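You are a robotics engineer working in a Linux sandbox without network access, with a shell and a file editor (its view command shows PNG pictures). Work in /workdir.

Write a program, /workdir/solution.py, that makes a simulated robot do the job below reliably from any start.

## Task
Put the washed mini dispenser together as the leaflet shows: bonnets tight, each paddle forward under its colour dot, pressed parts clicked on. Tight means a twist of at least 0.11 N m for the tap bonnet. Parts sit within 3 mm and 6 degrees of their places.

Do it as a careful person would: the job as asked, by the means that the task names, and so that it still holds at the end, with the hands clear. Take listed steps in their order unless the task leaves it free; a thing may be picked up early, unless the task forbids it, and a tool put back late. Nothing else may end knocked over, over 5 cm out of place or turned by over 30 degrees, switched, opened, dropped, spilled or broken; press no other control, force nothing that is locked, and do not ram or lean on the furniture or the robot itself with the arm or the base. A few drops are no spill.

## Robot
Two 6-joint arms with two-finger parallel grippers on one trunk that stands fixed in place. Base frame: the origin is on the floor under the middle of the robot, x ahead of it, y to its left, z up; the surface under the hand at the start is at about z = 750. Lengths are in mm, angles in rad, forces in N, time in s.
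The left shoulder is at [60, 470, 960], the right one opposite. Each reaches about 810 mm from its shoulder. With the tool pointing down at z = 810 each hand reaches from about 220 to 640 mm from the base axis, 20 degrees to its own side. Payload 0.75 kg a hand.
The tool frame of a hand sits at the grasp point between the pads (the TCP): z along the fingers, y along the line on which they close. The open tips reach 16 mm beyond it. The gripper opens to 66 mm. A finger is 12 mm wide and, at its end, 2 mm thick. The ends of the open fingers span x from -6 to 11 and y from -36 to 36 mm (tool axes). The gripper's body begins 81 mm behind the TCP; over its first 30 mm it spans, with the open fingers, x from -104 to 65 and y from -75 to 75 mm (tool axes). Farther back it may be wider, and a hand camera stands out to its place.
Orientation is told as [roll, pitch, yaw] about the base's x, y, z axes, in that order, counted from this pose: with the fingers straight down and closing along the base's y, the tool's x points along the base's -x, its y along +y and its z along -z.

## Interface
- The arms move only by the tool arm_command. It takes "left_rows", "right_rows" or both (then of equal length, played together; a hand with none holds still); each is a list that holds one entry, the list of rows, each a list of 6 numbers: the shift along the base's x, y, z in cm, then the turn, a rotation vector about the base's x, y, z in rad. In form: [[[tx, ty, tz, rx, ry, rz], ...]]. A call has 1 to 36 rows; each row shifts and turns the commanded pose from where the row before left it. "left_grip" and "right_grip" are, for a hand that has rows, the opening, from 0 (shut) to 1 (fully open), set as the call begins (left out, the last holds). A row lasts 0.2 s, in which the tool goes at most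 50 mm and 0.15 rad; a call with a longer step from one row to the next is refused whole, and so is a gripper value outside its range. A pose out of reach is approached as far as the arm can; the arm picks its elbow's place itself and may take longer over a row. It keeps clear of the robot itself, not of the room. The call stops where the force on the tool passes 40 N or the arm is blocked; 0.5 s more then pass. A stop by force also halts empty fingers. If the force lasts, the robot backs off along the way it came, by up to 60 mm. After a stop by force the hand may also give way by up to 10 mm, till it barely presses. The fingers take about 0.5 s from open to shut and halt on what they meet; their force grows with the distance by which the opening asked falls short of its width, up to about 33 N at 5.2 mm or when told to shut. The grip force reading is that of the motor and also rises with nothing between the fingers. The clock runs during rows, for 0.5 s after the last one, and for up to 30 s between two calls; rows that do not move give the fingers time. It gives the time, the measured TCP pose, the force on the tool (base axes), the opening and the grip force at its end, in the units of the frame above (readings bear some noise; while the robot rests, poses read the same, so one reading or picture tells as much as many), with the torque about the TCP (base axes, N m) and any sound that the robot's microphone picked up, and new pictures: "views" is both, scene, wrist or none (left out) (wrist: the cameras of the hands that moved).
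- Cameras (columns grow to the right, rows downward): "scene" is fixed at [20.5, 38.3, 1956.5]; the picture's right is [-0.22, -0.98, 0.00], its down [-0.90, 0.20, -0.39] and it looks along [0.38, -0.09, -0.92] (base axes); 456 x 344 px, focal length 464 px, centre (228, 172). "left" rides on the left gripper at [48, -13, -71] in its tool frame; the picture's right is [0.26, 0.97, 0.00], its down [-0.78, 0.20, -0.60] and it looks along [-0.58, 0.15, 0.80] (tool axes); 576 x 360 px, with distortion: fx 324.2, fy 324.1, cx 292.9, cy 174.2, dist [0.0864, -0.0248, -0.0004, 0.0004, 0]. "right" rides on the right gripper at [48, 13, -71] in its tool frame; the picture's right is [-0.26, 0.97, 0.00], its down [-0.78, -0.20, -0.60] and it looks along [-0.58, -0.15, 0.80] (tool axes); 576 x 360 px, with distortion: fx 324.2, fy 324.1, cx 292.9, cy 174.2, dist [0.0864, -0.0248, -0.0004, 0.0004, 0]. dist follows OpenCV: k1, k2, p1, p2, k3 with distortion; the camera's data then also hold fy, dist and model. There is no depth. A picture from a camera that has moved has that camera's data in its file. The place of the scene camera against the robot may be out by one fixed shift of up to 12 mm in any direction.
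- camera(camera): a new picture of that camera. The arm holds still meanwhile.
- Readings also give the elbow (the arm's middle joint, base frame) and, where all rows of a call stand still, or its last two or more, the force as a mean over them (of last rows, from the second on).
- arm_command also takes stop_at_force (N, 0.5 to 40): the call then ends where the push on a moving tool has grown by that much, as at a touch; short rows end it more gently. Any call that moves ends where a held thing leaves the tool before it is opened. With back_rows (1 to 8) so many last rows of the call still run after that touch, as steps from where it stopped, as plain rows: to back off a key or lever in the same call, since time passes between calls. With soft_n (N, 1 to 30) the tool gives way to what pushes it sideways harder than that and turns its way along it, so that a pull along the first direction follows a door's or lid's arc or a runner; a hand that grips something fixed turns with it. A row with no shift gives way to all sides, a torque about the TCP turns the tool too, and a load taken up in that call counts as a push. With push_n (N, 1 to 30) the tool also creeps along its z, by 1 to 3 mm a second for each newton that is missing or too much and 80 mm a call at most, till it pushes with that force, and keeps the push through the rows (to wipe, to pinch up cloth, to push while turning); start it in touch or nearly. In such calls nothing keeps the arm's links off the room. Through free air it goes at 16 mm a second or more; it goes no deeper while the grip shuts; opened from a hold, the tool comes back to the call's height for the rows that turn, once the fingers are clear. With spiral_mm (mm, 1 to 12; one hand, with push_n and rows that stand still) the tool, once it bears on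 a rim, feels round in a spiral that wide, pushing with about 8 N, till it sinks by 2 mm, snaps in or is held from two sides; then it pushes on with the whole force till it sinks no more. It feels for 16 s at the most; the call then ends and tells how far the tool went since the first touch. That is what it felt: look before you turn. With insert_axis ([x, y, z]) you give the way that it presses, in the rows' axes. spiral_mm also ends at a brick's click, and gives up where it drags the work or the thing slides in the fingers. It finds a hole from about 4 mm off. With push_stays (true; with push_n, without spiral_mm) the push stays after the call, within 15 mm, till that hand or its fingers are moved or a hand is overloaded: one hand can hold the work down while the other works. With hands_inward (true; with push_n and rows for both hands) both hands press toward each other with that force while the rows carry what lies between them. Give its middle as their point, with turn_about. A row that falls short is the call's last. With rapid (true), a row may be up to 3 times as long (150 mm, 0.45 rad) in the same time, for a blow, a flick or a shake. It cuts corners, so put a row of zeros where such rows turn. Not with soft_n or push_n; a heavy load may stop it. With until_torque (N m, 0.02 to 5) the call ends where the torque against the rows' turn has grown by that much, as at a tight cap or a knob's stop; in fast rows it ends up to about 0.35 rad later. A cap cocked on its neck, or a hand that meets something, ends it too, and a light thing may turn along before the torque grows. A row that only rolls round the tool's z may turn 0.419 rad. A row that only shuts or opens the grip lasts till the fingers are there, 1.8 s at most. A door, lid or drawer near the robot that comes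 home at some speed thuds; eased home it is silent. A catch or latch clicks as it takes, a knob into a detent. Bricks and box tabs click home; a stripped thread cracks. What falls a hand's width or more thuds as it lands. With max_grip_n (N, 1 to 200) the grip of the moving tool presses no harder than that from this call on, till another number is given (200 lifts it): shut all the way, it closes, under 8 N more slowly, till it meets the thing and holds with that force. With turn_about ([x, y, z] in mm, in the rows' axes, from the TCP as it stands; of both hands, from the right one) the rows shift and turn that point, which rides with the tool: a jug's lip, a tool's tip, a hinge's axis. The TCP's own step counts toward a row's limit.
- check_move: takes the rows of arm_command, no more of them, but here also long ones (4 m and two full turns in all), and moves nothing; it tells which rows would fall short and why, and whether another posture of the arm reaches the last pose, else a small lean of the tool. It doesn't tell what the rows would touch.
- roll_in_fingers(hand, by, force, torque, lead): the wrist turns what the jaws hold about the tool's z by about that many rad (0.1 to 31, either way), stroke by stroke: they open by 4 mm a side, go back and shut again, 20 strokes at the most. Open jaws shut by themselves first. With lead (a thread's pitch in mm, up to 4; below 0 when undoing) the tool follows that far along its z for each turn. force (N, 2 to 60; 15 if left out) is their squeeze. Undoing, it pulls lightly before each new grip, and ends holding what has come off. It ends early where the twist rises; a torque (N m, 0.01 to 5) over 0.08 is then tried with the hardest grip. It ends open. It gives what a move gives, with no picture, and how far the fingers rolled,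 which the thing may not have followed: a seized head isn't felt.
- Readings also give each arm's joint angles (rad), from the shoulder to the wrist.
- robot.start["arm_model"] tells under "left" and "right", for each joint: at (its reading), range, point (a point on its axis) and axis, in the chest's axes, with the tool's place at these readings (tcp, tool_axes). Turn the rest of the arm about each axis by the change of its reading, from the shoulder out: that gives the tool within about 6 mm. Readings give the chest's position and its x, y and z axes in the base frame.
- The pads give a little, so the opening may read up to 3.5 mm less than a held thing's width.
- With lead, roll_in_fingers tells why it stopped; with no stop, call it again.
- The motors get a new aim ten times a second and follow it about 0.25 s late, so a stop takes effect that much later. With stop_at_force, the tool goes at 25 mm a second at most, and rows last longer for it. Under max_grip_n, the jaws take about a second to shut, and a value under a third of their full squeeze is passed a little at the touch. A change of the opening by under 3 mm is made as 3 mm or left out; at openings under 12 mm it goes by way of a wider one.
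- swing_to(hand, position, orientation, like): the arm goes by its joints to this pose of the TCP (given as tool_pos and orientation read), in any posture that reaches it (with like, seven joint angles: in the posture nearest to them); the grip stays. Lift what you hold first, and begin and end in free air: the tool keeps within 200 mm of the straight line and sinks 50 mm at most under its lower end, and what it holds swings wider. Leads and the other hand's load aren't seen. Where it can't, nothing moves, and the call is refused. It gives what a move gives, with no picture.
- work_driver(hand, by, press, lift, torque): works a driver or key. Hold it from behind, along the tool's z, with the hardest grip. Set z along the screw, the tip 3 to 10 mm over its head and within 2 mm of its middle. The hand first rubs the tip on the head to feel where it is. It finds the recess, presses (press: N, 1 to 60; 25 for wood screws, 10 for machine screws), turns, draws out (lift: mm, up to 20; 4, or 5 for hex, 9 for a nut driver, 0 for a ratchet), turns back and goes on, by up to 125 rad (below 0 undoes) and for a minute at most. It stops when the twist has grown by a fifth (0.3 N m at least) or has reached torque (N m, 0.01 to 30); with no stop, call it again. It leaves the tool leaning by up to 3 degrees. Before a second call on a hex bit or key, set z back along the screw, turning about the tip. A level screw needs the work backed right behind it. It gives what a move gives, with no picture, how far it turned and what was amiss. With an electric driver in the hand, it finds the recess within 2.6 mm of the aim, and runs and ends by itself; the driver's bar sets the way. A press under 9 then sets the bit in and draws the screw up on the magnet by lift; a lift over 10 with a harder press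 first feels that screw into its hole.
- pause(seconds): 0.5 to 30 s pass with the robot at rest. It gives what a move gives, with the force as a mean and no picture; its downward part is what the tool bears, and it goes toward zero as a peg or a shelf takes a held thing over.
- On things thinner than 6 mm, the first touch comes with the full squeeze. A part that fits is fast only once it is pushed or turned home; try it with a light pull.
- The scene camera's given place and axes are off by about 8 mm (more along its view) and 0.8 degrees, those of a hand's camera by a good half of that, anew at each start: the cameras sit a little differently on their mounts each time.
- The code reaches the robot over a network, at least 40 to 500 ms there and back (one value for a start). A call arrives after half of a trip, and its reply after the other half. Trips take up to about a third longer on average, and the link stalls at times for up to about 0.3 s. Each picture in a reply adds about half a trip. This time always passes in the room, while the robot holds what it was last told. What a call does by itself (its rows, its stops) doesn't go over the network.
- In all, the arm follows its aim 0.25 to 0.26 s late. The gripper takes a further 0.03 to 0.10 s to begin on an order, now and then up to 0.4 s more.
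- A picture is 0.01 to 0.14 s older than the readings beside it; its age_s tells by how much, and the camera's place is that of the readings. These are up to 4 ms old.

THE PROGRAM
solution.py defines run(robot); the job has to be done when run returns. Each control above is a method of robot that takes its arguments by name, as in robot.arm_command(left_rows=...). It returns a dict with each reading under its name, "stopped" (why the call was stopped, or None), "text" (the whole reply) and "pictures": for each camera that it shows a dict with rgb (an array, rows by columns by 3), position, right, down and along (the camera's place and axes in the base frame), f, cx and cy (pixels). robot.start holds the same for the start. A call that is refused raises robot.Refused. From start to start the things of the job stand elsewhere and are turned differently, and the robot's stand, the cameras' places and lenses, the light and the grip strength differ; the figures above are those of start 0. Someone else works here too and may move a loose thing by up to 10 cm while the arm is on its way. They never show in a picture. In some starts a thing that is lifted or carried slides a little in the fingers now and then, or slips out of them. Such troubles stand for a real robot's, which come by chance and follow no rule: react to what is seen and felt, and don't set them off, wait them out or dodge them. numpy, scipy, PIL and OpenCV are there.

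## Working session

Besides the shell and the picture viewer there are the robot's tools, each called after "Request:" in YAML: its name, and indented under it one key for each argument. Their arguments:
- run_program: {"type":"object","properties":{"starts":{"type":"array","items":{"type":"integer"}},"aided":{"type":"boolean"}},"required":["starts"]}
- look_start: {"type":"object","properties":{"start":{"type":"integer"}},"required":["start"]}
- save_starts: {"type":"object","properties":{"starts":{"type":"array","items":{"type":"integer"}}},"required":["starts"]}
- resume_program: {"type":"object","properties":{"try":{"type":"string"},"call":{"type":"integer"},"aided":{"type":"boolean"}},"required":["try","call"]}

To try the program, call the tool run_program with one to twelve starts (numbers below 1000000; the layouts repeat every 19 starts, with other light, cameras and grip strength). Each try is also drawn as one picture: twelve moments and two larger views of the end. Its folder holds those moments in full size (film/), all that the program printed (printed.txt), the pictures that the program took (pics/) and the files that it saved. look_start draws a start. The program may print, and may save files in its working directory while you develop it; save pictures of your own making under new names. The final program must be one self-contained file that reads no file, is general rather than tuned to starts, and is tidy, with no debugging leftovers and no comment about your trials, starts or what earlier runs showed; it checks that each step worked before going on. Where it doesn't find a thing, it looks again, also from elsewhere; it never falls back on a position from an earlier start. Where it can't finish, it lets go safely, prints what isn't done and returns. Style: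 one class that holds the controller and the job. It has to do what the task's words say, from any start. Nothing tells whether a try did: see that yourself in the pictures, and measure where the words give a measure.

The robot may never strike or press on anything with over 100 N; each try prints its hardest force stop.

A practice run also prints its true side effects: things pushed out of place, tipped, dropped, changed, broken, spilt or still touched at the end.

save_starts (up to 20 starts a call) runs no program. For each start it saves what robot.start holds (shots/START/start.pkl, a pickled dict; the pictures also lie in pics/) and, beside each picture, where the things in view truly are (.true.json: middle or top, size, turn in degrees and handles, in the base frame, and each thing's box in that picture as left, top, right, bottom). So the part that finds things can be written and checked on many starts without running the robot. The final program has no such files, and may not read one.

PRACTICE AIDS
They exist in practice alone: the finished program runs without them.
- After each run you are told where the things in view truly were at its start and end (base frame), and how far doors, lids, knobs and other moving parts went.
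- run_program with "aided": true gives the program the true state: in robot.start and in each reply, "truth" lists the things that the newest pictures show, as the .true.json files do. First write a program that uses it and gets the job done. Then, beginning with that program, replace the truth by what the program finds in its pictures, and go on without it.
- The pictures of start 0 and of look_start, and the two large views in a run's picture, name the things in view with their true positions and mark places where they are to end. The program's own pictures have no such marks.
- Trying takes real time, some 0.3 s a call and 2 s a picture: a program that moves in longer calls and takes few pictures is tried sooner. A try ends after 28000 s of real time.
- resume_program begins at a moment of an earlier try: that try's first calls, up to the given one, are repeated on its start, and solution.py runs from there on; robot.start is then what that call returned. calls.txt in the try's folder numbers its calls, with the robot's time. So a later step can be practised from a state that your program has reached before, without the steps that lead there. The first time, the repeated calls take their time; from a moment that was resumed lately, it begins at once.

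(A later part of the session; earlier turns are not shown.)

```bash
cd /workdir && cat src/g_hnd.py dev/devkit.py dev/xc.py dev/x10.py; cat dev/mk.sh dev/xr.sh dev/v.sh; tail -15 solution.py
```

```text
    # ------------------------------------------------------------ handling parts

    def merits(self, arm, tools, width, tree):
        """How well the arm can take each of these tool poses; minus infinity where it can't."""
        joints = self.joints_for(arm, tools)
        merit = np.full(len(tools), -np.inf)
        able = ((joints > WORK_LOW) & (joints < WORK_HIGH)).all(1)
        if able.any():
            q, room = joints[able], self.clearances(arm, joints[able], tree, width)
            merit[able] = np.where(room > -1, np.minimum(room, 4) - np.maximum([1.1, 0.75] - q[:, [2, 4]], 0) @ [8, 12]
                                   - 1.0 * np.abs(q[:, 3]) - 0.7 * np.abs(q[:, 5]), -np.inf)
        return merit

    def resting(self, part):
        """A loose part's pose, set level."""
        pose = self.where(part)
        return frame(carried(pose, part.kind.hold)) @ spun(heading(pose[:2, 0])) @ frame(-part.kind.hold)

    def plan(self, arm, part, start, goal):
        """The best way to take a part from one pose to another: the tool's pose at the start, and its merit."""
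        kind, tree = part.kind, self.obstacles(arm, but=[part])
        azimuths = [-90 * DEG, 90 * DEG] if part.name == "pan" else np.arange(-60, 61, 20) * DEG if kind.turns == 1 else [0]
        spins = np.array([spun(angle) for angle in np.linspace(0, 2 * np.pi, kind.turns or 24, endpoint=False)])
        starts, ends = start @ spins, goal @ spins
        own = part.shape.points[(norm(part.shape.points - kind.hold, axis=1) > 17) & (part.shape.points[:, 2] > kind.hold[2] - 3)]
        around = cKDTree(np.vstack([tree.data, carried(start, own)]), balanced_tree=False)
        best = Record(merit=-np.inf, log=None)
        for azimuth, lean in product(azimuths, LEANS):
            grasp = frame(kind.hold) @ tool_axes(azimuth, lean) @ frame(-PINCH)
            there = self.merits(arm, ends @ grasp, kind.width + 7, tree)
            if there.max() > -np.inf:
                here = self.merits(arm, starts @ grasp, opening(part), around)
                merit = here.max() + there.max() - 3 * lean
                if merit > best.merit:
                    best = Record(merit=merit, arm=arm, tool=starts[here.argmax()] @ grasp, spin=spins[here.argmax()])
                    best.log = f'lean {lean / DEG:.0f} here {here.max():.1f} there {there.max():.1f} q {self.joints_for(arm, ends[there.argmax()] @ grasp)}'
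        self.log('plan', arm.name, part.name, best.log)
        return best

    def holds(self, arm, part):
        return -4.5 < arm.width - part.kind.width < 2.5

    def inspect(self, view, part):
        """Whether the held part shows in the fingers, where it may have slid down or swung about the pads."""
        lever = self.foot(view.arm, part) - PINCH
        slides = np.c_[np.vstack([5 * self.where(view.arm)[2, :3], np.diag([1.5, 0.3, 1.5])]), np.zeros((4, 3))]
        swings = [np.r_[np.cross(axis, lever), axis] for axis in np.diag([3, 10, 3]) * DEG]
        return self.holds(view.arm, part) and self.track(view, part, np.vstack([slides, swings]))

    def take(self, part, plan):
        """Picks a part up. False, with the hand empty and clear, if the part wasn't there or didn't stay."""
        arm, offset = plan.arm, inv(self.resting(part)) @ plan.tool
        near = self.joints_for(arm, np.array([raised(plan.tool @ frame(-back * UP), up) for back, up in ((32, 14), (10, 30), (0, 22))]))
        if not self.travel(arm, near[np.minimum(self.clearances(arm, near, self.obstacles(arm), 66), 3).argmax()], grip=66):
            return False
        view = self.snap(arm)
        if not self.observe(view, part):
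            self.forget(part)
            return False
        self.review(view, [other for other in self.loose() if other is not part])
        tool = self.resting(part) @ offset
        self.follow(arm, [self.above(arm, tool, PINCH, 16)], grip=opening(part), pace=12.0)
        self.steer(arm, PINCH, carried(tool, PINCH) + 2 * UP)
        self.settle(arm, PINCH, carried(tool, PINCH), within=1.0, tries=2)
        self.log('at grasp', step_to(self.where(arm), tool) * DG)
        self.grip(arm, 0, max_grip_n=SQUEEZE.get(part.name, 200))
        self.log('width', arm.width, self.reply[arm.name + '_grip_force'])
        if not self.holds(arm, part):
            self.withdraw(arm, opening(part))
            self.forget(part)
            return False
        held = inv(self.where(arm)) @ self.where(part) @ plan.spin
        if not part.kind.turns:
            held = held @ spun(heading(held[1, :2]) - np.pi / 2)
        part.shape = part.kind.pinched
        held[1, 3] -= carried(held, part.kind.hold)[1]
        self.put(part, held, np.r_[1.0, 0.5, 0.7, np.array([1.5, 1, 1.5]) * DEG], arm)
        self.follow(arm, [self.lifted(arm, arm.joints, PINCH, 35)], pace=10.0)
        return self.inspect(self.snap(arm), part)

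    def withdraw(self, arm, width):
        """Opens the fingers that far, and draws them up and back."""
        self.grip(arm, width)
        self.glide(arm, raised(self.where(arm) @ frame((0, 0, -15)), 22), pace=10.0)

    def release(self, arm, part, base=None):
        """Lets go of a part where it stands, on the table or on that thing, and has a look at it."""
        self.relax(arm)
        pose = self.resting(part) if base is None else inv(self.where(base)) @ self.resting(part)
        part.shape = part.kind.shape
        self.put(part, pose, doubts(1.5, 3, 2, 2 if part.kind.turns else 0.1), base)
        self.withdraw(arm, part.kind.width + 14)
        return self.confirm(arm, part)

    def confirm(self, arm, part):
        """Whether a part is about where it was left; a second look is taken from farther off."""
        view = self.snap(arm, grip=66)
        for attempt in range(2):
            if attempt:
                view = self.look(arm, carried(self.where(part), part.kind.hold), 200, 55 * DEG)
            if view is not None:
                if part.parent is not None:
                    self.check_dispenser(view, but=part)
                if self.track(view, part, attempt * doubts(5, 5, 4, 4)) if attempt else self.observe(view, part):
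                    return True
        self.forget(part)
        return False

    def foot(self, arm, part):
        """The held part's origin, in the tool's frame."""
        return (inv(self.where(arm)) @ self.where(part))[:3, 3]

    def tool_for(self, arm, part, pose):
        """The tool's pose that gives the held part this pose."""
        return pose @ inv(self.where(part)) @ self.where(arm)

    def best_spin(self, arm, part, pose):
        """Of the turns in which the held part looks the same, the one in which the arm can best set it there; or None."""
        spins = np.array([spun(angle) for angle in np.linspace(0, 2 * np.pi, part.kind.turns or 36, endpoint=False)])
        merit = self.merits(arm, self.tool_for(arm, part, pose @ spins), part.kind.width + 4, self.obstacles(arm))
        self.log('spin merit', merit.max())
        return spins[merit.argmax()] if merit.max() > -np.inf else None

    def set_down(self, arm, part, pose):
        """Sets the held part on the table."""
        spin = self.best_spin(arm, part, pose)
        if spin is None or not self.travel(arm, self.above(arm, self.tool_for(arm, part, pose @ spin), self.foot(arm, part), 20)):
            return False
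        for height, force in ((4, 0), (-3, 2)):
            self.steer(arm, self.foot(arm, part), pose[:3, 3] + height * UP, -force * UP)
            self.state_of('set', arm, part, pose @ spin)
        return self.release(arm, part)

    def best_tool(self, arm, spot, point, width, but=(), before=(0, 0, 0)):
        """The best tool pose that has this point of the tool at a spot, and just before that far from it; or None."""
        toward = heading(spot - SHOULDER[arm.name])
        tools = np.array([frame(spot) @ tool_axes(toward + swing, lean) @ frame(-point)
                          for lean, swing in product(LEANS, np.arange(-60, 61, 15) * DEG)])
        tree = self.obstacles(arm, but)
        merit = np.minimum(*(self.merits(arm, poses, width, tree) for poses in (tools, frame(before) @ tools))) + 2 * np.abs(tools[:, 2, 2])
        self.log('tool merit', merit.max(), self.joints_for(arm, tools[merit.argmax()]), np.arccos(-tools[merit.argmax()][2, 2]) / DEG)
        return tools[merit.argmax()] if merit.max() > -np.inf else None

    def spare_spot(self, part, yaw=0.0):
        """A free place on the table before the dispenser and between the trays, where both arms reach."""
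        table, points = self.where(self.surroundings), carried(spun(yaw), part.shape.points[::5])
        taken = [carried(self.where(thing), thing.shape.points) for thing in self.things
                 if thing is not part and thing.anchor is not None]
        tree = cKDTree(np.vstack([*taken, carried(table, TRAYS)]), balanced_tree=False)

        def drawback(spot):
            place, room = carried(table, spot), tree.query(carried(table, points + spot), distance_upper_bound=40)[0].min()
            left, right = (norm((place - shoulder)[:2]) for shoulder in SHOULDER.values())
            cramped = 3 * max(-195 - spot[0], 0) + 3 * max(300 - place[0], 0)
            return max(left - 30, right) + cramped - 2 * min(room, 30) - 100 * min(room, 7)

        spot = min(product(range(-220, -149, 5), range(-60, 111, 10), [0]), key=drawback)
        self.log('spot', part.name, spot, round(tree.query(carried(table, points + spot))[0].min()))
        return table @ frame(spot, yaw * UP)

    def free_hand(self, arm, spot=None):
        """Sets down what the hand still holds, or notes that it is gone."""
        for part in (part for part in self.parts if part.parent is arm):
            if self.holds(arm, part):
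                self.set_down(arm, part, self.spare_spot(part) if spot is None else spot)
            else:
                self.forget(part)

    def relay(self, part, goal, direct):
        """Sets a part down where the right hand can take it to its goal with more than that merit. False if it can't."""
        spots = [self.spare_spot(part, yaw * DEG) for yaw in ((-10, 0, 15, 30) if part.kind.turns else [0])]
        merit, spot = max(((self.plan(self.right, part, spot, goal).merit, spot) for spot in spots), key=lambda pair: pair[0])
        plan = max((self.plan(arm, part, self.resting(part), spot) for arm in (self.left, self.right)), key=lambda plan: plan.merit)
        if merit <= direct + 3 or plan.merit == -np.inf or not self.park(self.other(plan.arm)):
            return False
        self.take(part, plan)
        self.free_hand(plan.arm, spot)
        self.park(self.left)
        return True

    def shift(self, arm, way):
        """Slides the dispenser that far over the table, by its blue tap."""
        def spot():
            return carried(self.where(self.dispenser), TAPS["blue"] - 11 * UP)

        tool = self.best_tool(arm, spot(), PINCH, 42)
        if tool is None or not self.travel(arm, self.above(arm, tool, PINCH, 30), grip=42):
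            return
        self.check_dispenser(self.snap(arm))
        self.settle(arm, PINCH, spot(), within=1.5, tries=3)
        self.grip(arm, 0, max_grip_n=200)
        start = self.where(arm)
        for _ in range(3):
            left = (start[:3, 3] + way - self.where(arm)[:3, 3]) @ unit(way)
            if left > 3:
                self.glide(arm, frame(way) @ start, force=10 * unit(way), pace=4.0)
                self.state_of(f'shift {step_to(start, self.where(arm)) * DG} {self.true("disp")}', arm)
        self.relax(arm)
        went = step_to(start, self.where(arm))[:3] * [1, 1, 0]
        self.put(self.dispenser, frame(went) @ self.where(self.dispenser), doubts(5, 0.01, 0.01, 3))
        self.withdraw(arm, 46)
        self.calibrate(arm, VIEWS["right"][:3])


import pickle, time, traceback, os
np.set_printoptions(linewidth=200, suppress=True, precision=2)
DG = np.array([1, 1, 1, 57.3, 57.3, 57.3])


class Loader(pickle.Unpickler):
    def persistent_load(s, i): return Record


class Counted:
    def __init__(s, robot):
        s.robot, s.start, s.Refused, s.n, s.calls, s.truth, s.owner = robot, robot.start, robot.Refused, 0, [], {}, None
        s.note(robot.start)

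    def note(s, r):
        for t in r.get('truth') or []:
            L = s.truth.setdefault(t['name'], [])
            L[:] = [u for u in L if np.linalg.norm(np.subtract(u['centre'], t['centre'])) > 12 and t['name'] in ('tap spring', 'tap plunger', 'tap bonnet', 'parts tray')][-3:] + [t]

    def __getattr__(s, name):
        f = getattr(s.robot, name)
        def g(**kw):
            t = time.time(); r = f(**kw); s.n += 1; s.note(r)
            s.calls.append(dict(n=s.n, name=name, kw=kw, real=time.time() - t, reply={k: v for k, v in r.items() if k != 'pictures'}))
            for l in r['text'].split('\n'):
                if s.owner and not l.startswith(('t:', 'left_', 'right_', 'chest', 'right joints', 'left joints', 'taken', 'stops so far')): s.owner.log('   >>', l[:300])
            return r
        return g


class Dev(Assembler):
    def __init__(s, robot):
        s.pics = []; s.tag = ''; s.t0 = time.time(); s.lines = open('dev.txt', 'w')
        super().__init__(Counted(robot))

    def log(s, *a):
        print(f"[{s.robot.n} {time.time()-s.t0:.0f}s]", *a, file=s.lines, flush=True)

    def take_view(s, arm):
        v = super().take_view(arm); picture = s.reply['pictures'][arm.name]; v.no = len(s.pics)
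        s.pics.append(dict(tag=s.tag, h=arm.name, pic=picture, n=s.robot.n, width=arm.width, joints=arm.joints, cam=s.where(arm.camera), tool=s.where(arm), fits=[],
                           things={i: s.where(t) for i, t in enumerate(s.things) if t.anchor is not None}, truth=s.robot.calls[-1]['reply'].get('truth') if s.robot.calls else None))
        return v

    def observe(s, view, thing, *a, **k):
        ok = super().observe(view, thing, *a, **k); f = s.last_fit; name = getattr(thing, 'name', 'fingers')
        s.log('pic', view.no, view.arm.name, name, 'OK' if ok else 'NO', f and f"share {f.share:.2f} n {f.count} surprise {f.surprise:.1f} step {f.step*DG}")
        s.pics[view.no]['fits'].append((name, bool(ok), inv(s.where(view.arm.camera)) @ s.where(thing)))
        s.pics[view.no]['cam'] = s.where(view.arm.camera); s.pics[view.no]['tool'] = s.where(view.arm)
        return ok

    def state_of(s, tag, arm, part=None, goal=None):
        r = s.reply
        s.log(tag, 'F', np.array(r[arm.name + '_contact_force']), 'w', arm.width, 'q3 %.2f' % arm.joints[2], 'lag', ((arm.aim - command(arm.joints)) * 1e3).round(),
              *(['part', (s.misfit(part, goal) if isinstance(goal, Record) else step_to(goal, s.where(part))) * DG] if part else []), 'Tz', r[arm.name + '_torque'][2], s.true(part.name, s.where(part)[:3, 3]) if part else '', '')

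    def true(s, name, near=None):
        L = [t for t in s.reply.get('truth') or [] if name in t['name']]
        if near is not None: L = sorted(L, key=lambda t: norm(t['centre'] - near))[:1]
        return ' '.join(f"<{t['centre']} yaw {t.get('yaw')} tilt {t.get('tilt')} z {t.get('foot_top_z')}>" for t in L)

    def checkpoint(s, name):
        d = {k: v for k, v in vars(s).items() if k not in ('robot', 'pics', 'lines', 't0', 'last_fit')}
        pickle.dump(d, open(f'cp_{s.robot.n}.pkl', 'wb')); s.log('CHECKPOINT', name, s.robot.n)

    def dump(s):
        pickle.dump(dict(pics=s.pics, calls=s.robot.calls, start=s.robot.start), open('log.pkl', 'wb'))


def run(robot):
    if globals().get('RESUME'):
        j = Dev.__new__(Dev); j.pics = []; j.fast = False; j.t0 = time.time(); j.lines = open('dev.txt', 'w'); j.robot = Counted(robot)
        vars(j).update(Loader(open('/workdir/runs/' + RESUME + '.pkl', 'rb')).load()); j.robot.n = int(RESUME.split('_')[-1])
        for p in j.parts: p.kind = KINDS[p.name]; p.shape = p.kind.pinched if p.parent in (j.left, j.right) else p.kind.shape
        j.dispenser.shape = dispenser_model()
    else:
        j = Dev(robot)
    j.robot.owner = j
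    try:
        experiment(j)
    except Exception:
        traceback.print_exc(); j.log(traceback.format_exc())
    j.dump(); print('calls', j.robot.n, 'pics', len(j.pics), 'real', round(time.time() - j.t0))
def steps_from(j, first, last=14, skip=()):
    steps = j.seats()
    if not hasattr(j, 'done'): j.done = {}
    for k in range(first, last):
        if k in skip: continue
        j.tag = steps[k].name; j.log('STEP', k, j.tag)
        if k == 4: j.slide_back()
        part = j.fit(steps[k], [p for p in j.parts if p.name == steps[k].name and p.number not in j.done.values()])
        if part is None: j.log('FAILED', k); return
        j.done[k] = part.number; j.checkpoint(f'done {k} {j.tag}')
    j.log('FINISHED')

def experiment(j):
    j.log('bearings', j.get_bearings()); j.checkpoint('surveyed')
    j.draw_near(); j.checkpoint('near')
    steps_from(j, 0)
#!/bin/bash
cd /workdir; cat src/[a-y]_*.py dev/devkit.py dev/xc.py dev/$1.py > solution.py; python3 -c "import solution"
#!/bin/bash
# xr.sh RUN/cp_N firststep [last] : build a resume experiment
cd /workdir; cat > dev/x11.py <<F

RESUME = '$1'
def experiment(j):
    steps_from(j, $2, ${3:-14})
F
dev/mk.sh x11
#!/bin/bash
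# v.sh RUN [from-pattern] : compact log
sed -n "/${2:-.}/,\$p" /workdir/runs/$1/dev.txt | cut -c1-230 | sed 's/  */ /g; s/\[ /[/g; s/ \]/]/g; s/ [0-9]*s\]/]/' | grep -v "${3:-dispenser OK}"
def steps_from(j, first, last=14, skip=()):
    steps = j.seats()
    if not hasattr(j, 'done'): j.done = {}
    for k in range(first, last):
        if k in skip: continue
        j.tag = steps[k].name; j.log('STEP', k, j.tag)
        if k == 4: j.slide_back()
        part = j.fit(steps[k], [p for p in j.parts if p.name == steps[k].name and p.number not in j.done.values()])
        if part is None: j.log('FAILED', k); return
        j.done[k] = part.number; j.checkpoint(f'done {k} {j.tag}')
    j.log('FINISHED')

RESUME = '030_start3/cp_405'
def experiment(j):
    steps_from(j, 10, 14)
```

Request:
resume_program:
  try: "030_start3"
  call: 405
  aided: true

```text
start 3: the program ran to its end; ended at 1924 s after 212 calls; force stops 0; side effects: none; picture: runs/031_start3/film.png
truly, at the start (base frame, mm): mini dispenser middle [466.0, -3.0, 870.0], turned -94.0 degrees; bottle collar middle [350.0, 260.0, 778.0], turned -90.0 degrees; tap plunger middle [293.0, -173.0, 780.0], turned -90.0 degrees; tap spring middle [293.0, -223.0, 763.0], turned -90.0 degrees; tap plunger middle [355.0, -173.0, 780.0], turned -90.0 degrees; tap spring middle [355.0, -223.0, 763.0], turned -90.0 degrees; drip pan middle [513.0, -285.0, 766.0], turned -90.0 degrees; drip grille middle [427.0, -285.0, 769.0], turned -90.0 degrees; tank baffle middle [510.0, 465.0, 770.0], turned 167.0 degrees; bottle spike middle [345.0, 395.0, 773.0], turned -90.0 degrees; air filter middle [401.0, 386.0, 764.0], turned -128.0 degrees; tap bonnet middle [293.0, -279.0, 767.0], turned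 -90.0 degrees; red paddle middle [325.0, -337.0, 764.0], turned -90.0 degrees; tap bonnet middle [355.0, -279.0, 767.0], turned -90.0 degrees; blue paddle middle [325.0, -397.0, 764.0], turned -90.0 degrees; parts tray middle [405.0, -285.0, 756.0], turned -90.0 degrees
truly, at the end (base frame, mm): mini dispenser middle [478.0, -27.0, 870.0], turned -90.0 degrees; bottle collar middle [517.0, -27.0, 964.0], turned 142.0 degrees; tap plunger middle [386.0, 21.0, 926.0], turned -168.0 degrees; drip pan middle [388.0, -27.0, 770.0], turned -90.0 degrees; drip grille middle [388.0, -23.0, 779.0], turned -90.0 degrees; bottle spike middle [517.0, -27.0, 968.0], turned -58.0 degrees; air filter middle [578.0, -103.0, 990.0], turned -104.0 degrees; tap bonnet middle [387.0, 21.0, 923.0], turned -177.0 degrees; red paddle middle [367.0, 21.0, 946.0], turned -89.0 degrees; tap bonnet middle [387.0, -75.0, 923.0], turned -104.0 degrees; blue paddle middle [367.0, -75.0, 946.0], turned -89.0 degrees; parts tray middle [405.0, -285.0, 756.0], turned -90.0 degrees; parts tray middle [405.0, 305.0, 756.0], turned -90.0 degrees; leaflet middle [681.0, -345.0, 883.0], turned -87.0 degrees
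calls 617 pics 44 real 1661
```

```bash
cd /workdir && dev/v.sh 031_start3 . "dispenser OK\|route\|NO None\|lower\|seen" | cut -c1-210 | head -150
```

```text
[405] STEP 10 bonnet
[405] plan right bonnet lean 28 here 1.8 there 3.9 q [1.03 0.62 1.11 -0.05 0.95 0.06]
[407] pic 0 right bonnet OK share 0.96 n 138 surprise 0.5 step [-0.1 -0.07 -0.1 -0.11 0.01 -0.01]
[411] at grasp [1.29 0.41 0.22 -0.14 -0.43 0.77]
[412] width 32.4 19.4
[414] pic 1 right bonnet OK share 0.98 n 162 surprise 1.3 step [0.08 0.47 -0.84 -0.02 0.15 0.18]
[414] spin merit 3.9001491389815834
[417] pic 2 right bonnet OK share 0.87 n 164 surprise 0.9 step [0.04 -0.15 0.01 0.22 0.26 -0.]
[420] pic 3 right bonnet OK share 0.87 n 163 surprise 0.4 step [0.01 -0. -0.05 0.04 0.16 -0.03]
[420] settled F [-0.8 -1.9 1.3] w 32.4 q3 1.10 lag [-0. 19. -1. 0. 3. 0.] part [0.02 -0.05 23.79 -0.18 -0.44 -0.02] Tz 0.04 <[379.0, 51.0, 946.0] yaw 177.0 tilt 0 z [933.0, 959.0]> 
[427] pic 4 right bonnet OK share 0.86 n 123 surprise 1.2 step [-1. -1.53 -0.86 0.35 0.18 0.45]
[427] let go [-0.3 -0.14 6.54 0.59 -0.09 0.07] <[379.0, 52.0, 929.0] yaw 177.0 tilt 0 z [916.0, 942.0]>
[427] misfit bonnet [-0.3 -0.14 6.54 0.59 -0.09 0.07] <[379.0, 52.0, 929.0] yaw 177.0 tilt 0 z [916.0, 942.0]> <[466.0, -3.0, 870.0] yaw -94.0 tilt 0 z [750.0, 989.0]>
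[427] strokes [('r', 0, 0.0), ('r', 0, -1.0), ('r', 0, -1.8), ('r', 5, 2.9), ('r', 6, 3.5), ('r', 7, 4.3), ('r', 7, 3.9), ('r', 7, 3.5), ('r', 8, 4.2), ('r', 6, 1.1), ('l', 11, 10.1), ('l', 17, 9.7), ('l', 17, 
[430] pic 5 left bonnet OK share 0.83 n 156 surprise 0.8 step [0.03 0.13 0.15 -0.19 -0.18 -0.09]
[430] bonnet [-0.18 -0.01 6.43 0.35 -0.17 0.06]
[432] stroke 0 6.0 [-0.13, -0.34, 0.03] <[379.0, 52.0, 929.0] yaw 96.0 tilt 0 z [916.0, 942.0]> <[466.0, -3.0, 870.0] yaw -94.0 tilt 0 z [750.0, 989.0]> <[670.0, -625.0, 930.0] yaw 180.0 tilt 90 z [910.0, 950.0
[434] stroke 1 5.6 [-0.15, -0.24, 0.07] <[379.0, 52.0, 928.0] yaw 16.0 tilt 0 z [915.0, 941.0]> <[466.0, -3.0, 870.0] yaw -94.0 tilt 0 z [750.0, 989.0]> <[670.0, -625.0, 930.0] yaw 180.0 tilt 90 z [910.0, 950.0
[436] stroke 2 5.1 [0.21, 0.23, 0.04] <[379.0, 51.0, 928.0] yaw -62.0 tilt 0 z [915.0, 941.0]> <[466.0, -3.0, 870.0] yaw -94.0 tilt 0 z [750.0, 989.0]> <[670.0, -625.0, 930.0] yaw 180.0 tilt 90 z [910.0, 950.0]
[438] pic 6 left bonnet OK share 0.84 n 190 surprise 0.8 step [0.03 0.07 -0.39 0.24 -0.12 -0.07]
[438] bonnet [-0.05 -0.07 4.94 0.02 0.26 -0.]
[439] stroke 3 4.7 [-0.16, -0.26, 0.09] <[379.0, 51.0, 927.0] yaw -142.0 tilt 0 z [914.0, 940.0]> <[466.0, -3.0, 870.0] yaw -94.0 tilt 0 z [750.0, 989.0]> <[670.0, -625.0, 930.0] yaw 180.0 tilt 90 z [910.0, 950
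[441] stroke 4 4.2 [0.25, 0.27, 0.06] <[379.0, 51.0, 927.0] yaw 139.0 tilt 0 z [914.0, 940.0]> <[466.0, -3.0, 870.0] yaw -94.0 tilt 0 z [750.0, 989.0]> <[670.0, -625.0, 930.0] yaw 180.0 tilt 90 z [910.0, 950.0]
[443] stroke 5 3.8 [-0.01, -0.29, 0.03] <[379.0, 51.0, 926.0] yaw 60.0 tilt 0 z [913.0, 939.0]> <[466.0, -3.0, 870.0] yaw -94.0 tilt 0 z [750.0, 989.0]> <[670.0, -625.0, 930.0] yaw 180.0 tilt 90 z [910.0, 950.0
[445] pic 7 left bonnet OK share 0.78 n 186 surprise 2.1 step [0. -0.34 -0.56 -0.03 -0.04 -0.05]
[445] pic 7 left bonnet OK share 0.84 n 187 surprise 1.9 step [-0.04 -0.38 -0.79 0.15 -0.12 -0.1]
[445] pic 7 left bonnet OK share 0.90 n 188 surprise 1.0 step [-0.07 -0.42 -1.04 0.38 -0.19 -0.14]
[445] bonnet [-0.47 -0.8 3.9 0.02 0.44 0.]
[446] stroke 6 3.3 [0.28, 0.2, 0.03] <[379.0, 51.0, 926.0] yaw -21.0 tilt 0 z [913.0, 939.0]> <[466.0, -3.0, 870.0] yaw -94.0 tilt 0 z [750.0, 989.0]> <[670.0, -625.0, 930.0] yaw 180.0 tilt 90 z [910.0, 950.0]>
[448] stroke 7 2.9 [0.31, 0.17, 0.04] <[379.0, 51.0, 925.0] yaw -100.0 tilt 0 z [912.0, 938.0]> <[466.0, -3.0, 870.0] yaw -94.0 tilt 0 z [750.0, 989.0]> <[670.0, -625.0, 930.0] yaw 180.0 tilt 90 z [910.0, 950.0
[450] stroke 8 2.4 [0.41, 0.23, 0.04] <[379.0, 50.0, 925.0] yaw 180.0 tilt 0 z [912.0, 938.0]> <[466.0, -4.0, 870.0] yaw -94.0 tilt 0 z [750.0, 989.0]> <[670.0, -625.0, 930.0] yaw 180.0 tilt 90 z [910.0, 950.0]
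[452] pic 8 left bonnet OK share 0.85 n 188 surprise 1.5 step [0.09 -0.25 -0.34 -0.12 0.12 0.09]
[452] bonnet [-0.15 -0.17 1.97 0.06 -0.18 0.]
[453] stroke 9 2.0 [0.29, 0.27, 0.05] <[379.0, 50.0, 925.0] yaw 100.0 tilt 0 z [912.0, 938.0]> <[466.0, -4.0, 870.0] yaw -94.0 tilt 0 z [750.0, 989.0]> <[670.0, -625.0, 930.0] yaw 180.0 tilt 90 z [910.0, 950.0]
[455] stroke 10 1.6 [0.29, 0.29, 0.05] <[379.0, 50.0, 924.0] yaw 23.0 tilt 0 z [911.0, 937.0]> <[466.0, -4.0, 870.0] yaw -94.0 tilt 0 z [750.0, 989.0]> <[670.0, -625.0, 930.0] yaw 180.0 tilt 90 z [910.0, 950.0]
[457] stroke 11 1.1 [0.24, 0.44, 0.06] <[379.0, 50.0, 924.0] yaw -57.0 tilt 0 z [911.0, 937.0]> <[466.0, -4.0, 870.0] yaw -94.0 tilt 0 z [750.0, 989.0]> <[670.0, -625.0, 930.0] yaw 180.0 tilt 90 z [910.0, 950.0
[459] pic 9 left bonnet OK share 0.80 n 183 surprise 0.7 step [-0.05 -0.04 -0.42 0.1 0.06 0.]
[459] pic 9 left bonnet OK share 0.81 n 183 surprise 0.5 step [-0.03 -0.05 -0.37 0.09 0.07 0.03]
[459] pic 9 left bonnet OK share 0.81 n 183 surprise 0.3 step [0.01 -0.04 -0.35 0.07 0.15 0.1]
[459] bonnet [0.03 -0.08 0.84 0.11 0.04 0.]
[460] stroke 12 0.7 [0.0, 0.14, 0.03] <[379.0, 50.0, 923.0] yaw -137.0 tilt 0 z [910.0, 936.0]> <[466.0, -4.0, 870.0] yaw -94.0 tilt 0 z [750.0, 989.0]> <[670.0, -625.0, 930.0] yaw 180.0 tilt 90 z [910.0, 950.0
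[462] >> stopped in row 23 (left hand): the torque grew by the amount asked; the commanded pose is now the measured one
[462] stroke 13 0.2 [-0.15, -0.08, -0.18] <[379.0, 50.0, 923.0] yaw 177.0 tilt 0 z [910.0, 936.0]> <[466.0, -4.0, 870.0] yaw -94.0 tilt 0 z [750.0, 989.0]> <[670.0, -625.0, 930.0] yaw 180.0 tilt 90 z [910.0, 95
[464] pic 10 left bonnet OK share 0.79 n 189 surprise 0.8 step [-0.12 -0.08 -0.18 0.06 0.12 0.04]
[464] pic 10 left bonnet OK share 0.78 n 189 surprise 0.7 step [-0.14 -0.08 -0.23 0.09 0.08 0.03]
[464] pic 10 left bonnet OK share 0.81 n 190 surprise 0.3 step [-0.15 -0.1 -0.3 0.17 0.04 0.03]
[464] bonnet [0.03 -0.12 0.07 0.14 -0.02 0.]
[465] stroke 14 -0.1 [0.08, 0.19, 0.06] <[383.0, 36.0, 923.0] yaw 180.0 tilt 0 z [910.0, 936.0]> <[472.0, -14.0, 870.0] yaw -91.0 tilt 0 z [750.0, 989.0]> <[670.0, -625.0, 930.0] yaw 180.0 tilt 90 z [910.0, 950
[467] pic 11 left dispenser NO share 0.50 n 44 surprise 2.6 step [1.64 1.57 0.18 -0.04 0.09 -0.09]
[467] pic 11 left dispenser NO share 0.47 n 45 surprise 1.7 step [1.53 1.86 0.77 -0.04 0.15 -0.15]
[467] pic 11 left dispenser NO share 0.67 n 42 surprise 2.4 step [-7.99 -4.67 -3.5 -0.05 -0.73 1.16]
[467] pic 11 left bonnet NO share 0.17 n 171 surprise 1.6 step [-0.94 -1.1 -0.18 -0.07 0.14 -0.04]
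[467] pic 11 left bonnet NO share 0.15 n 171 surprise 1.5 step [-0.98 -1. -0.25 -0.09 0.15 -0.02]
[467] pic 11 left bonnet NO share 0.18 n 167 surprise 1.7 step [2.21 0.49 -0.11 -0.01 -0.42 -0.25]
[473] pic 13 right dispenser NO share 0.19 n 154 surprise 1.7 step [1.16 -1.27 -0.54 0.04 0.01 0.05]
[473] pic 13 right bonnet OK share 0.89 n 103 surprise 1.1 step [0.09 0.19 -0.81 -0.14 0.03 0.01]
[473] misfit bonnet [-0.12 -0.21 0.59 -0.02 -0.15 0.] <[383.0, 41.0, 923.0] yaw 178.0 tilt 0 z [910.0, 936.0]> <[471.0, -12.0, 870.0] yaw -93.0 tilt 0 z [750.0, 989.0]>
[473] strokes [('r', 0, 0.0), ('r', 0, -1.0), ('r', 4, 2.6), ('r', 6, 4.0), ('r', 7, 4.6), ('r', 8, 5.4), ('r', 8, 5.0), ('r', 8, 4.6), ('r', 8, 4.2), ('r', 6, 1.1), ('l', 11, 10.1), ('l', 17, 9.7), ('l', 16, 8
[476] pic 14 left bonnet OK share 0.84 n 157 surprise 2.9 step [0.22 0.77 -0.11 0.12 -0.07 0.08]
[476] pic 14 left bonnet OK share 0.85 n 157 surprise 1.6 step [0.22 0.85 -0.22 0.07 -0.04 0.]
[476] pic 14 left bonnet OK share 0.85 n 157 surprise 0.7 step [0.25 0.87 -0.15 -0.02 0.04 0.02]
[476] bonnet [-0.05 0.35 1.35 -0.01 -0.04 0.]
[478] >> stopped in row 29 (left hand): the held thing left the tool; the commanded pose is now the measured one
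[478] stroke 0 0.6 [-0.09, -0.06, -0.05] <[384.0, 20.0, 923.0] yaw -177.0 tilt 0 z [910.0, 936.0]> <[476.0, -25.0, 870.0] yaw -88.0 tilt 0 z [750.0, 989.0]> <[670.0, -625.0, 930.0] yaw 180.0 tilt 90 z [910.0, 9
[480] pic 15 left dispenser NO share 0.42 n 52 surprise 3.3 step [2.89 0.76 0.25 -0.03 0.15 -0.14]
[480] pic 15 left dispenser NO share 0.40 n 48 surprise 1.9 step [2.59 1.68 0.83 -0. -0.06 0.05]
[480] pic 15 left bonnet OK share 0.84 n 148 surprise 4.0 step [-1.24 -0.54 -0.18 -0.06 0.57 0.17]
[480] pic 15 left bonnet OK share 0.85 n 148 surprise 3.2 step [-1.32 -0.54 -0.12 -0.08 0.4 0.15]
[480] pic 15 left bonnet OK share 0.85 n 149 surprise 1.4 step [-1.42 -0.57 -0.16 -0. 0.18 0.09]
[480] bonnet [0.79 -1.17 -0.03 0.16 -0.12 0.]
[481] >> stopped in row 20 (left hand): the held thing left the tool; the commanded pose is now the measured one
[481] stroke 1 0.2 [-0.07, -0.02, 0.01] <[386.0, 17.0, 923.0] yaw -176.0 tilt 0 z [910.0, 936.0]> <[478.0, -29.0, 870.0] yaw -89.0 tilt 0 z [750.0, 989.0]> <[670.0, -625.0, 930.0] yaw 180.0 tilt 90 z [910.0, 95
[483] pic 16 left dispenser NO share 0.27 n 62 surprise 4.5 step [4.18 0.51 0.5 0.01 0.14 -0.2]
[483] pic 16 left dispenser NO share 0.28 n 61 surprise 2.7 step [4.24 0.51 0.77 0.03 -0.2 0.24]
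[483] pic 16 left bonnet NO share 0.40 n 155 surprise 1.7 step [-0.23 0.69 -1.2 -0.08 0.32 0.17]
[483] pic 16 left bonnet OK share 0.88 n 141 surprise 4.1 step [-1.69 -0.6 -0.37 -0.02 0.48 0.14]
[483] pic 16 left bonnet OK share 0.86 n 141 surprise 1.9 step [-1.82 -0.67 -0.51 0.17 0.14 0.07]
[483] bonnet [0.88 -1.65 0.04 0.22 0.04 -0.]
[489] pic 18 right dispenser NO share 0.48 n 159 surprise 3.4 step [-1.29 2.81 1.2 -0.13 0.11 -0.15]
[489] pic 18 right bonnet OK share 0.97 n 100 surprise 4.1 step [1.68 0.82 -0.47 0. -0.14 -0.03]
[489] misfit bonnet [-0.04 -0.72 0.48 0.12 0.09 0.] <[387.0, 20.0, 923.0] yaw -176.0 tilt 0 z [910.0, 936.0]> <[478.0, -28.0, 870.0] yaw -90.0 tilt 0 z [750.0, 989.0]>
[489] CHECKPOINT done 10 bonnet 489
[489] STEP 11 bonnet
[489] plan right bonnet lean 0 here 3.6 there 3.3 q [0.88 0.61 1.05 -0.02 1.51 0.34]
[491] pic 19 right bonnet OK share 0.95 n 158 surprise 1.4 step [-0.18 -0.64 -0.38 -0.05 0.01 0.]
[495] at grasp [-0.18 0.42 1.68 0.49 -0.43 -0.08]
[496] width 32.1 17.3
[498] pic 20 right bonnet OK share 0.89 n 167 surprise 0.6 step [0.2 0.47 0.04 -0.13 -0.09 0.18]
[498] spin merit 3.3044607947412903
[500] pic 21 right bonnet OK share 0.87 n 166 surprise 0.5 step [-0.04 -0.09 0.08 0.13 -0.06 -0.07]
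[503] pic 22 right grille OK share 0.85 n 159 surprise 1.6 step [-0.52 0.54 0.42 -0.04 -0.22 0.08]
[503] pic 22 right bonnet OK share 0.80 n 168 surprise 0.5 step [0.01 -0. 0.12 -0.1 -0.11 0.15]
[504] settled F [3.3 3.4 2.2] w 32.1 q3 1.01 lag [0. 9. 1. 3. 0. 0.] part [0.48 -0.22 23.44 -0.28 -0.59 -0.18] Tz 0.01 <[388.0, -77.0, 946.0] yaw -90.0 tilt 1 z [933.0, 960.0]> 
[510] pic 23 right grille OK share 0.79 n 150 surprise 4.2 step [1.3 0.36 -0.21 -0.05 0.11 0.16]
[510] pic 23 right bonnet OK share 0.86 n 160 surprise 0.2 step [0.03 0.39 -0.33 -0.09 -0.01 -0.01]
[510] let go [-0.38 -0.3 6.73 -0.1 -0.01 -0.17] <[387.0, -76.0, 929.0] yaw -90.0 tilt 0 z [916.0, 942.0]>
[510] misfit bonnet [-0.38 -0.3 6.73 -0.1 -0.01 -0.17] <[387.0, -76.0, 929.0] yaw -90.0 tilt 0 z [916.0, 942.0]> <[478.0, -28.0, 870.0] yaw -90.0 tilt 0 z [750.0, 989.0]>
[510] strokes [('r', 13, 11.3), ('r', 17, 10.7), ('r', 17, 9.9), ('r', 17, 9.1), ('r', 16, 8.5), ('r', 16, 8.2), ('r', 15, 7.7), ('r', 15, 7.3), ('r', 15, 6.9), ('r', 6, 1.1), ('l', 0, -1.0), ('l', 0, -2.0), ('
[512] pic 24 right bonnet OK share 0.86 n 173 surprise 1.2 step [0.03 -0.21 -0.19 0.08 0.03 0.04]
[512] bonnet [-0.54 -0.37 6.7 -0.01 0.02 -0.17]
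[514] stroke 0 6.0 [0.11, 0.04, -0.01] <[387.0, -76.0, 929.0] yaw 175.0 tilt 0 z [916.0, 942.0]> <[478.0, -28.0, 870.0] yaw -90.0 tilt 0 z [750.0, 989.0]> F [4. 5.5 -0.5] w 31.3 q3 1.07 lag [-2. -3. 6. -2. -1. 
[516] stroke 1 5.5 [0.04, 0.01, 0.03] <[387.0, -76.0, 928.0] yaw 80.0 tilt 0 z [915.0, 941.0]> <[478.0, -28.0, 870.0] yaw -90.0 tilt 0 z [750.0, 989.0]> F [0.5 0.5 4.2] w 32.1 q3 1.07 lag [2. 9. 9. -2. -6. 8.] 
[518] stroke 2 4.9 [0.22, -0.15, 0.09] <[387.0, -76.0, 927.0] yaw -16.0 tilt 0 z [914.0, 941.0]> <[478.0, -28.0, 870.0] yaw -90.0 tilt 0 z [750.0, 989.0]> F [-2.8 -2.5 2.3] w 32.4 q3 1.07 lag [-0. 9. 7. 0. -4. 
[520] pic 25 right bonnet OK share 0.81 n 198 surprise 2.0 step [0.11 -0.05 -0.79 -0.1 -0.05 0.03]
[520] pic 25 right bonnet OK share 0.83 n 199 surprise 1.7 step [0.09 -0.07 -0.99 0.03 -0.05 -0.01]
[520] pic 25 right bonnet OK share 0.82 n 199 surprise 0.8 step [0.08 -0.1 -1.21 0.22 -0.03 -0.01]
[520] bonnet [-0.29 -0.15 4.87 -0.1 -0.05 0.]
[521] stroke 3 4.4 [0.08, -0.08, 0.04] <[387.0, -76.0, 927.0] yaw -112.0 tilt 0 z [914.0, 940.0]> <[478.0, -28.0, 870.0] yaw -90.0 tilt 0 z [750.0, 989.0]> F [-1.3 -1.9 2.6] w 32.4 q3 1.08 lag [1. 12. 5. 0. -1.
[523] stroke 4 3.9 [0.19, -0.21, 0.05] <[388.0, -76.0, 926.0] yaw 151.0 tilt 0 z [913.0, 939.0]> <[478.0, -28.0, 870.0] yaw -90.0 tilt 0 z [750.0, 989.0]> F [-4. -5.4 1.6] w 31.6 q3 1.08 lag [1. 12. 4. -2. -3. 
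[525] stroke 5 3.3 [-0.16, 0.26, 0.04] <[388.0, -76.0, 926.0] yaw 56.0 tilt 0 z [913.0, 939.0]> <[478.0, -28.0, 870.0] yaw -90.0 tilt 0 z [750.0, 989.0]> F [1.2 0.3 11.6] w 31.6 q3 1.09 lag [3. 23. -3. 0. 5. 6.
[527] pic 26 right bonnet OK share 0.83 n 192 surprise 1.2 step [0.08 -0. -0.49 -0.02 -0.01 0.04]
[527] bonnet [-0.16 -0.08 3.1 -0.02 -0.03 -0.]
[528] stroke 6 2.8 [-0.22, 0.33, 0.03] <[388.0, -76.0, 925.0] yaw -34.0 tilt 0 z [912.0, 938.0]> <[478.0, -28.0, 870.0] yaw -90.0 tilt 0 z [750.0, 989.0]> F [5.8 4. 12.8] w 31.6 q3 1.09 lag [3. 23. -4. 5. 5. 4.
[530] stroke 7 2.3 [0.05, 0.0, 0.0] <[388.0, -76.0, 925.0] yaw -124.0 tilt 0 z [912.0, 938.0]> <[478.0, -28.0, 870.0] yaw -90.0 tilt 0 z [750.0, 989.0]> F [-3.8 -6.6 4.2] w 31.6 q3 1.09 lag [3. 21. -2. 0. 5. 5.
[532] stroke 8 1.7 [0.01, 0.07, 0.05] <[388.0, -76.0, 924.0] yaw 146.0 tilt 0 z [911.0, 937.0]> <[478.0, -28.0, 870.0] yaw -90.0 tilt 0 z [750.0, 989.0]> F [-4.7 -6.3 4.2] w 31.6 q3 1.09 lag [3. 21. -3. 3. 5. 4
[534] pic 27 right bonnet OK share 0.85 n 192 surprise 1.2 step [0.04 -0. -0.62 -0.05 -0.03 0.04]
[534] bonnet [-0.12 -0.11 1.54 -0.05 -0.05 0.]
[535] stroke 9 1.2 [-0.23, 0.2, 0.09] <[388.0, -76.0, 924.0] yaw 56.0 tilt 0 z [911.0, 937.0]> <[478.0, -28.0, 870.0] yaw -90.0 tilt 0 z [750.0, 989.0]> F [2.3 1.2 9.2] w 31.6 q3 1.09 lag [3. 23. -8. 3. 9. 7.] 
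[537] stroke 10 0.7 [-0.33, 0.43, 0.07] <[388.0, -76.0, 923.0] yaw -36.0 tilt 0 z [910.0, 936.0]> <[478.0, -28.0, 870.0] yaw -90.0 tilt 0 z [750.0, 989.0]> F [3.8 2.1 14.3] w 31.3 q3 1.10 lag [3. 30. -10. 7. 10
[539] stroke 11 0.1 [0.08, -0.18, 0.23] <[388.0, -76.0, 923.0] yaw -104.0 tilt 0 z [910.0, 936.0]> <[478.0, -28.0, 870.0] yaw -90.0 tilt 0 z [750.0, 989.0]> F [-3.8 -7.5 3.4] w 32.4 q3 1.11 lag [4. 26. -15. 8. 
[541] pic 28 right bonnet OK share 0.82 n 192 surprise 1.1 step [0.06 -0.08 -0.5 -0. -0. 0.07]
[541] bonnet [-0.12 -0.09 0.19 0.01 -0.05 0.]
[542] stroke 12 -0.4 [0.11, -0.04, 0.26] <[388.0, -76.0, 923.0] yaw -104.0 tilt 0 z [910.0, 936.0]> <[478.0, -28.0, 870.0] yaw -90.0 tilt 0 z [750.0, 989.0]> F [-3.7 -5.2 6.7] w 32.1 q3 1.11 lag [-0. 31. -13. 5
[544] pic 29 right bonnet OK share 0.82 n 193 surprise 0.9 step [0.02 -0.02 -0.39 -0.03 0.06 0.07]
[544] bonnet [-0.09 -0.08 0.21 0.01 -0.09 -0.]
[547] pic 30 right grille OK share 0.84 n 143 surprise 3.7 step [1.1 -0.37 -0.88 0.15 0.09 0.2]
[547] pic 30 right bonnet OK share 0.83 n 154 surprise 1.0 step [-0.11 0.11 0.03 0. 0.03 -0.01]
[547] misfit bonnet [-0.01 -0.1 0.2 -0.09 -0.08 -0.] <[388.0, -76.0, 923.0] yaw -104.0 tilt 0 z [910.0, 936.0]> <[478.0, -28.0, 870.0] yaw -90.0 tilt 0 z [750.0, 989.0]>
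[547] misfit bonnet [-0.01 -0.1 0.2 -0.09 -0.08 -0.] <[388.0, -76.0, 923.0] yaw -104.0 tilt 0 z [910.0, 936.0]> <[478.0, -28.0, 870.0] yaw -90.0 tilt 0 z [750.0, 989.0]>
[547] CHECKPOINT done 11 bonnet 547
[547] STEP 12 red paddle
[547] plan right red paddle lean 8 here -4.6 there -1.3 q [0.98 0.91 0.45 -0.01 1.67 -0.09]
[547] spot red paddle (-165, -30, 0) 45
[547] spot red paddle (-165, -30, 0) 45
[547] spot red paddle (-165, -30, 0) 45
[547] spot red paddle (-165, -30, 0) 45
[547] plan right red paddle lean 25 here 2.0 there 2.4 q [1.08 0.63 1.01 -0.33 1.2 0.78]
[547] plan right red paddle lean 21 here 2.2 there 1.7 q [1.06 0.68 0.91 -0.27 1.3 0.73]
[547] plan right red paddle lean 21 here 1.0 there 1.7 q [1.06 0.68 0.91 -0.27 1.3 0.73]
[547] plan right red paddle lean 21 here 0.3 there 1.7 q [1.06 0.68 0.91 -0.27 1.3 0.73]
[547] plan left red paddle None
[547] plan right red paddle lean 15 here -1.3 there 2.4 q [1.18 0.82 1.28 -0.31 1.14 1.9]
[549] pic 31 right red paddle OK share 0.81 n 101 surprise 2.0 step [0.2 -0.76 0.29 -0.25 -0.35 -0.43]
[549] pic 31 right blue paddle OK share 0.96 n 137 surprise 1.4 step [0.01 0.13 0.05 -0.3 -0.07 0.25]
[553] at grasp [0.49 -1.01 0.24 0.1 -0.37 -0.32]
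[554] width 16.7 33.3
[556] pic 32 right red paddle OK share 0.83 n 124 surprise 5.7 step [0.18 0.56 0.07 -1.86 -6.02 5.73]
[556] pic 32 right red paddle OK share 0.84 n 125 surprise 4.8 step [0.15 0.65 -0.03 -2.33 -5.95 5.7]
[556] pic 32 right red paddle OK share 0.91 n 127 surprise 3.6 step [-0.63 0.52 -1.61 -0.74 -10.96 4.47]
[556] spin merit 2.4261342719097163
```

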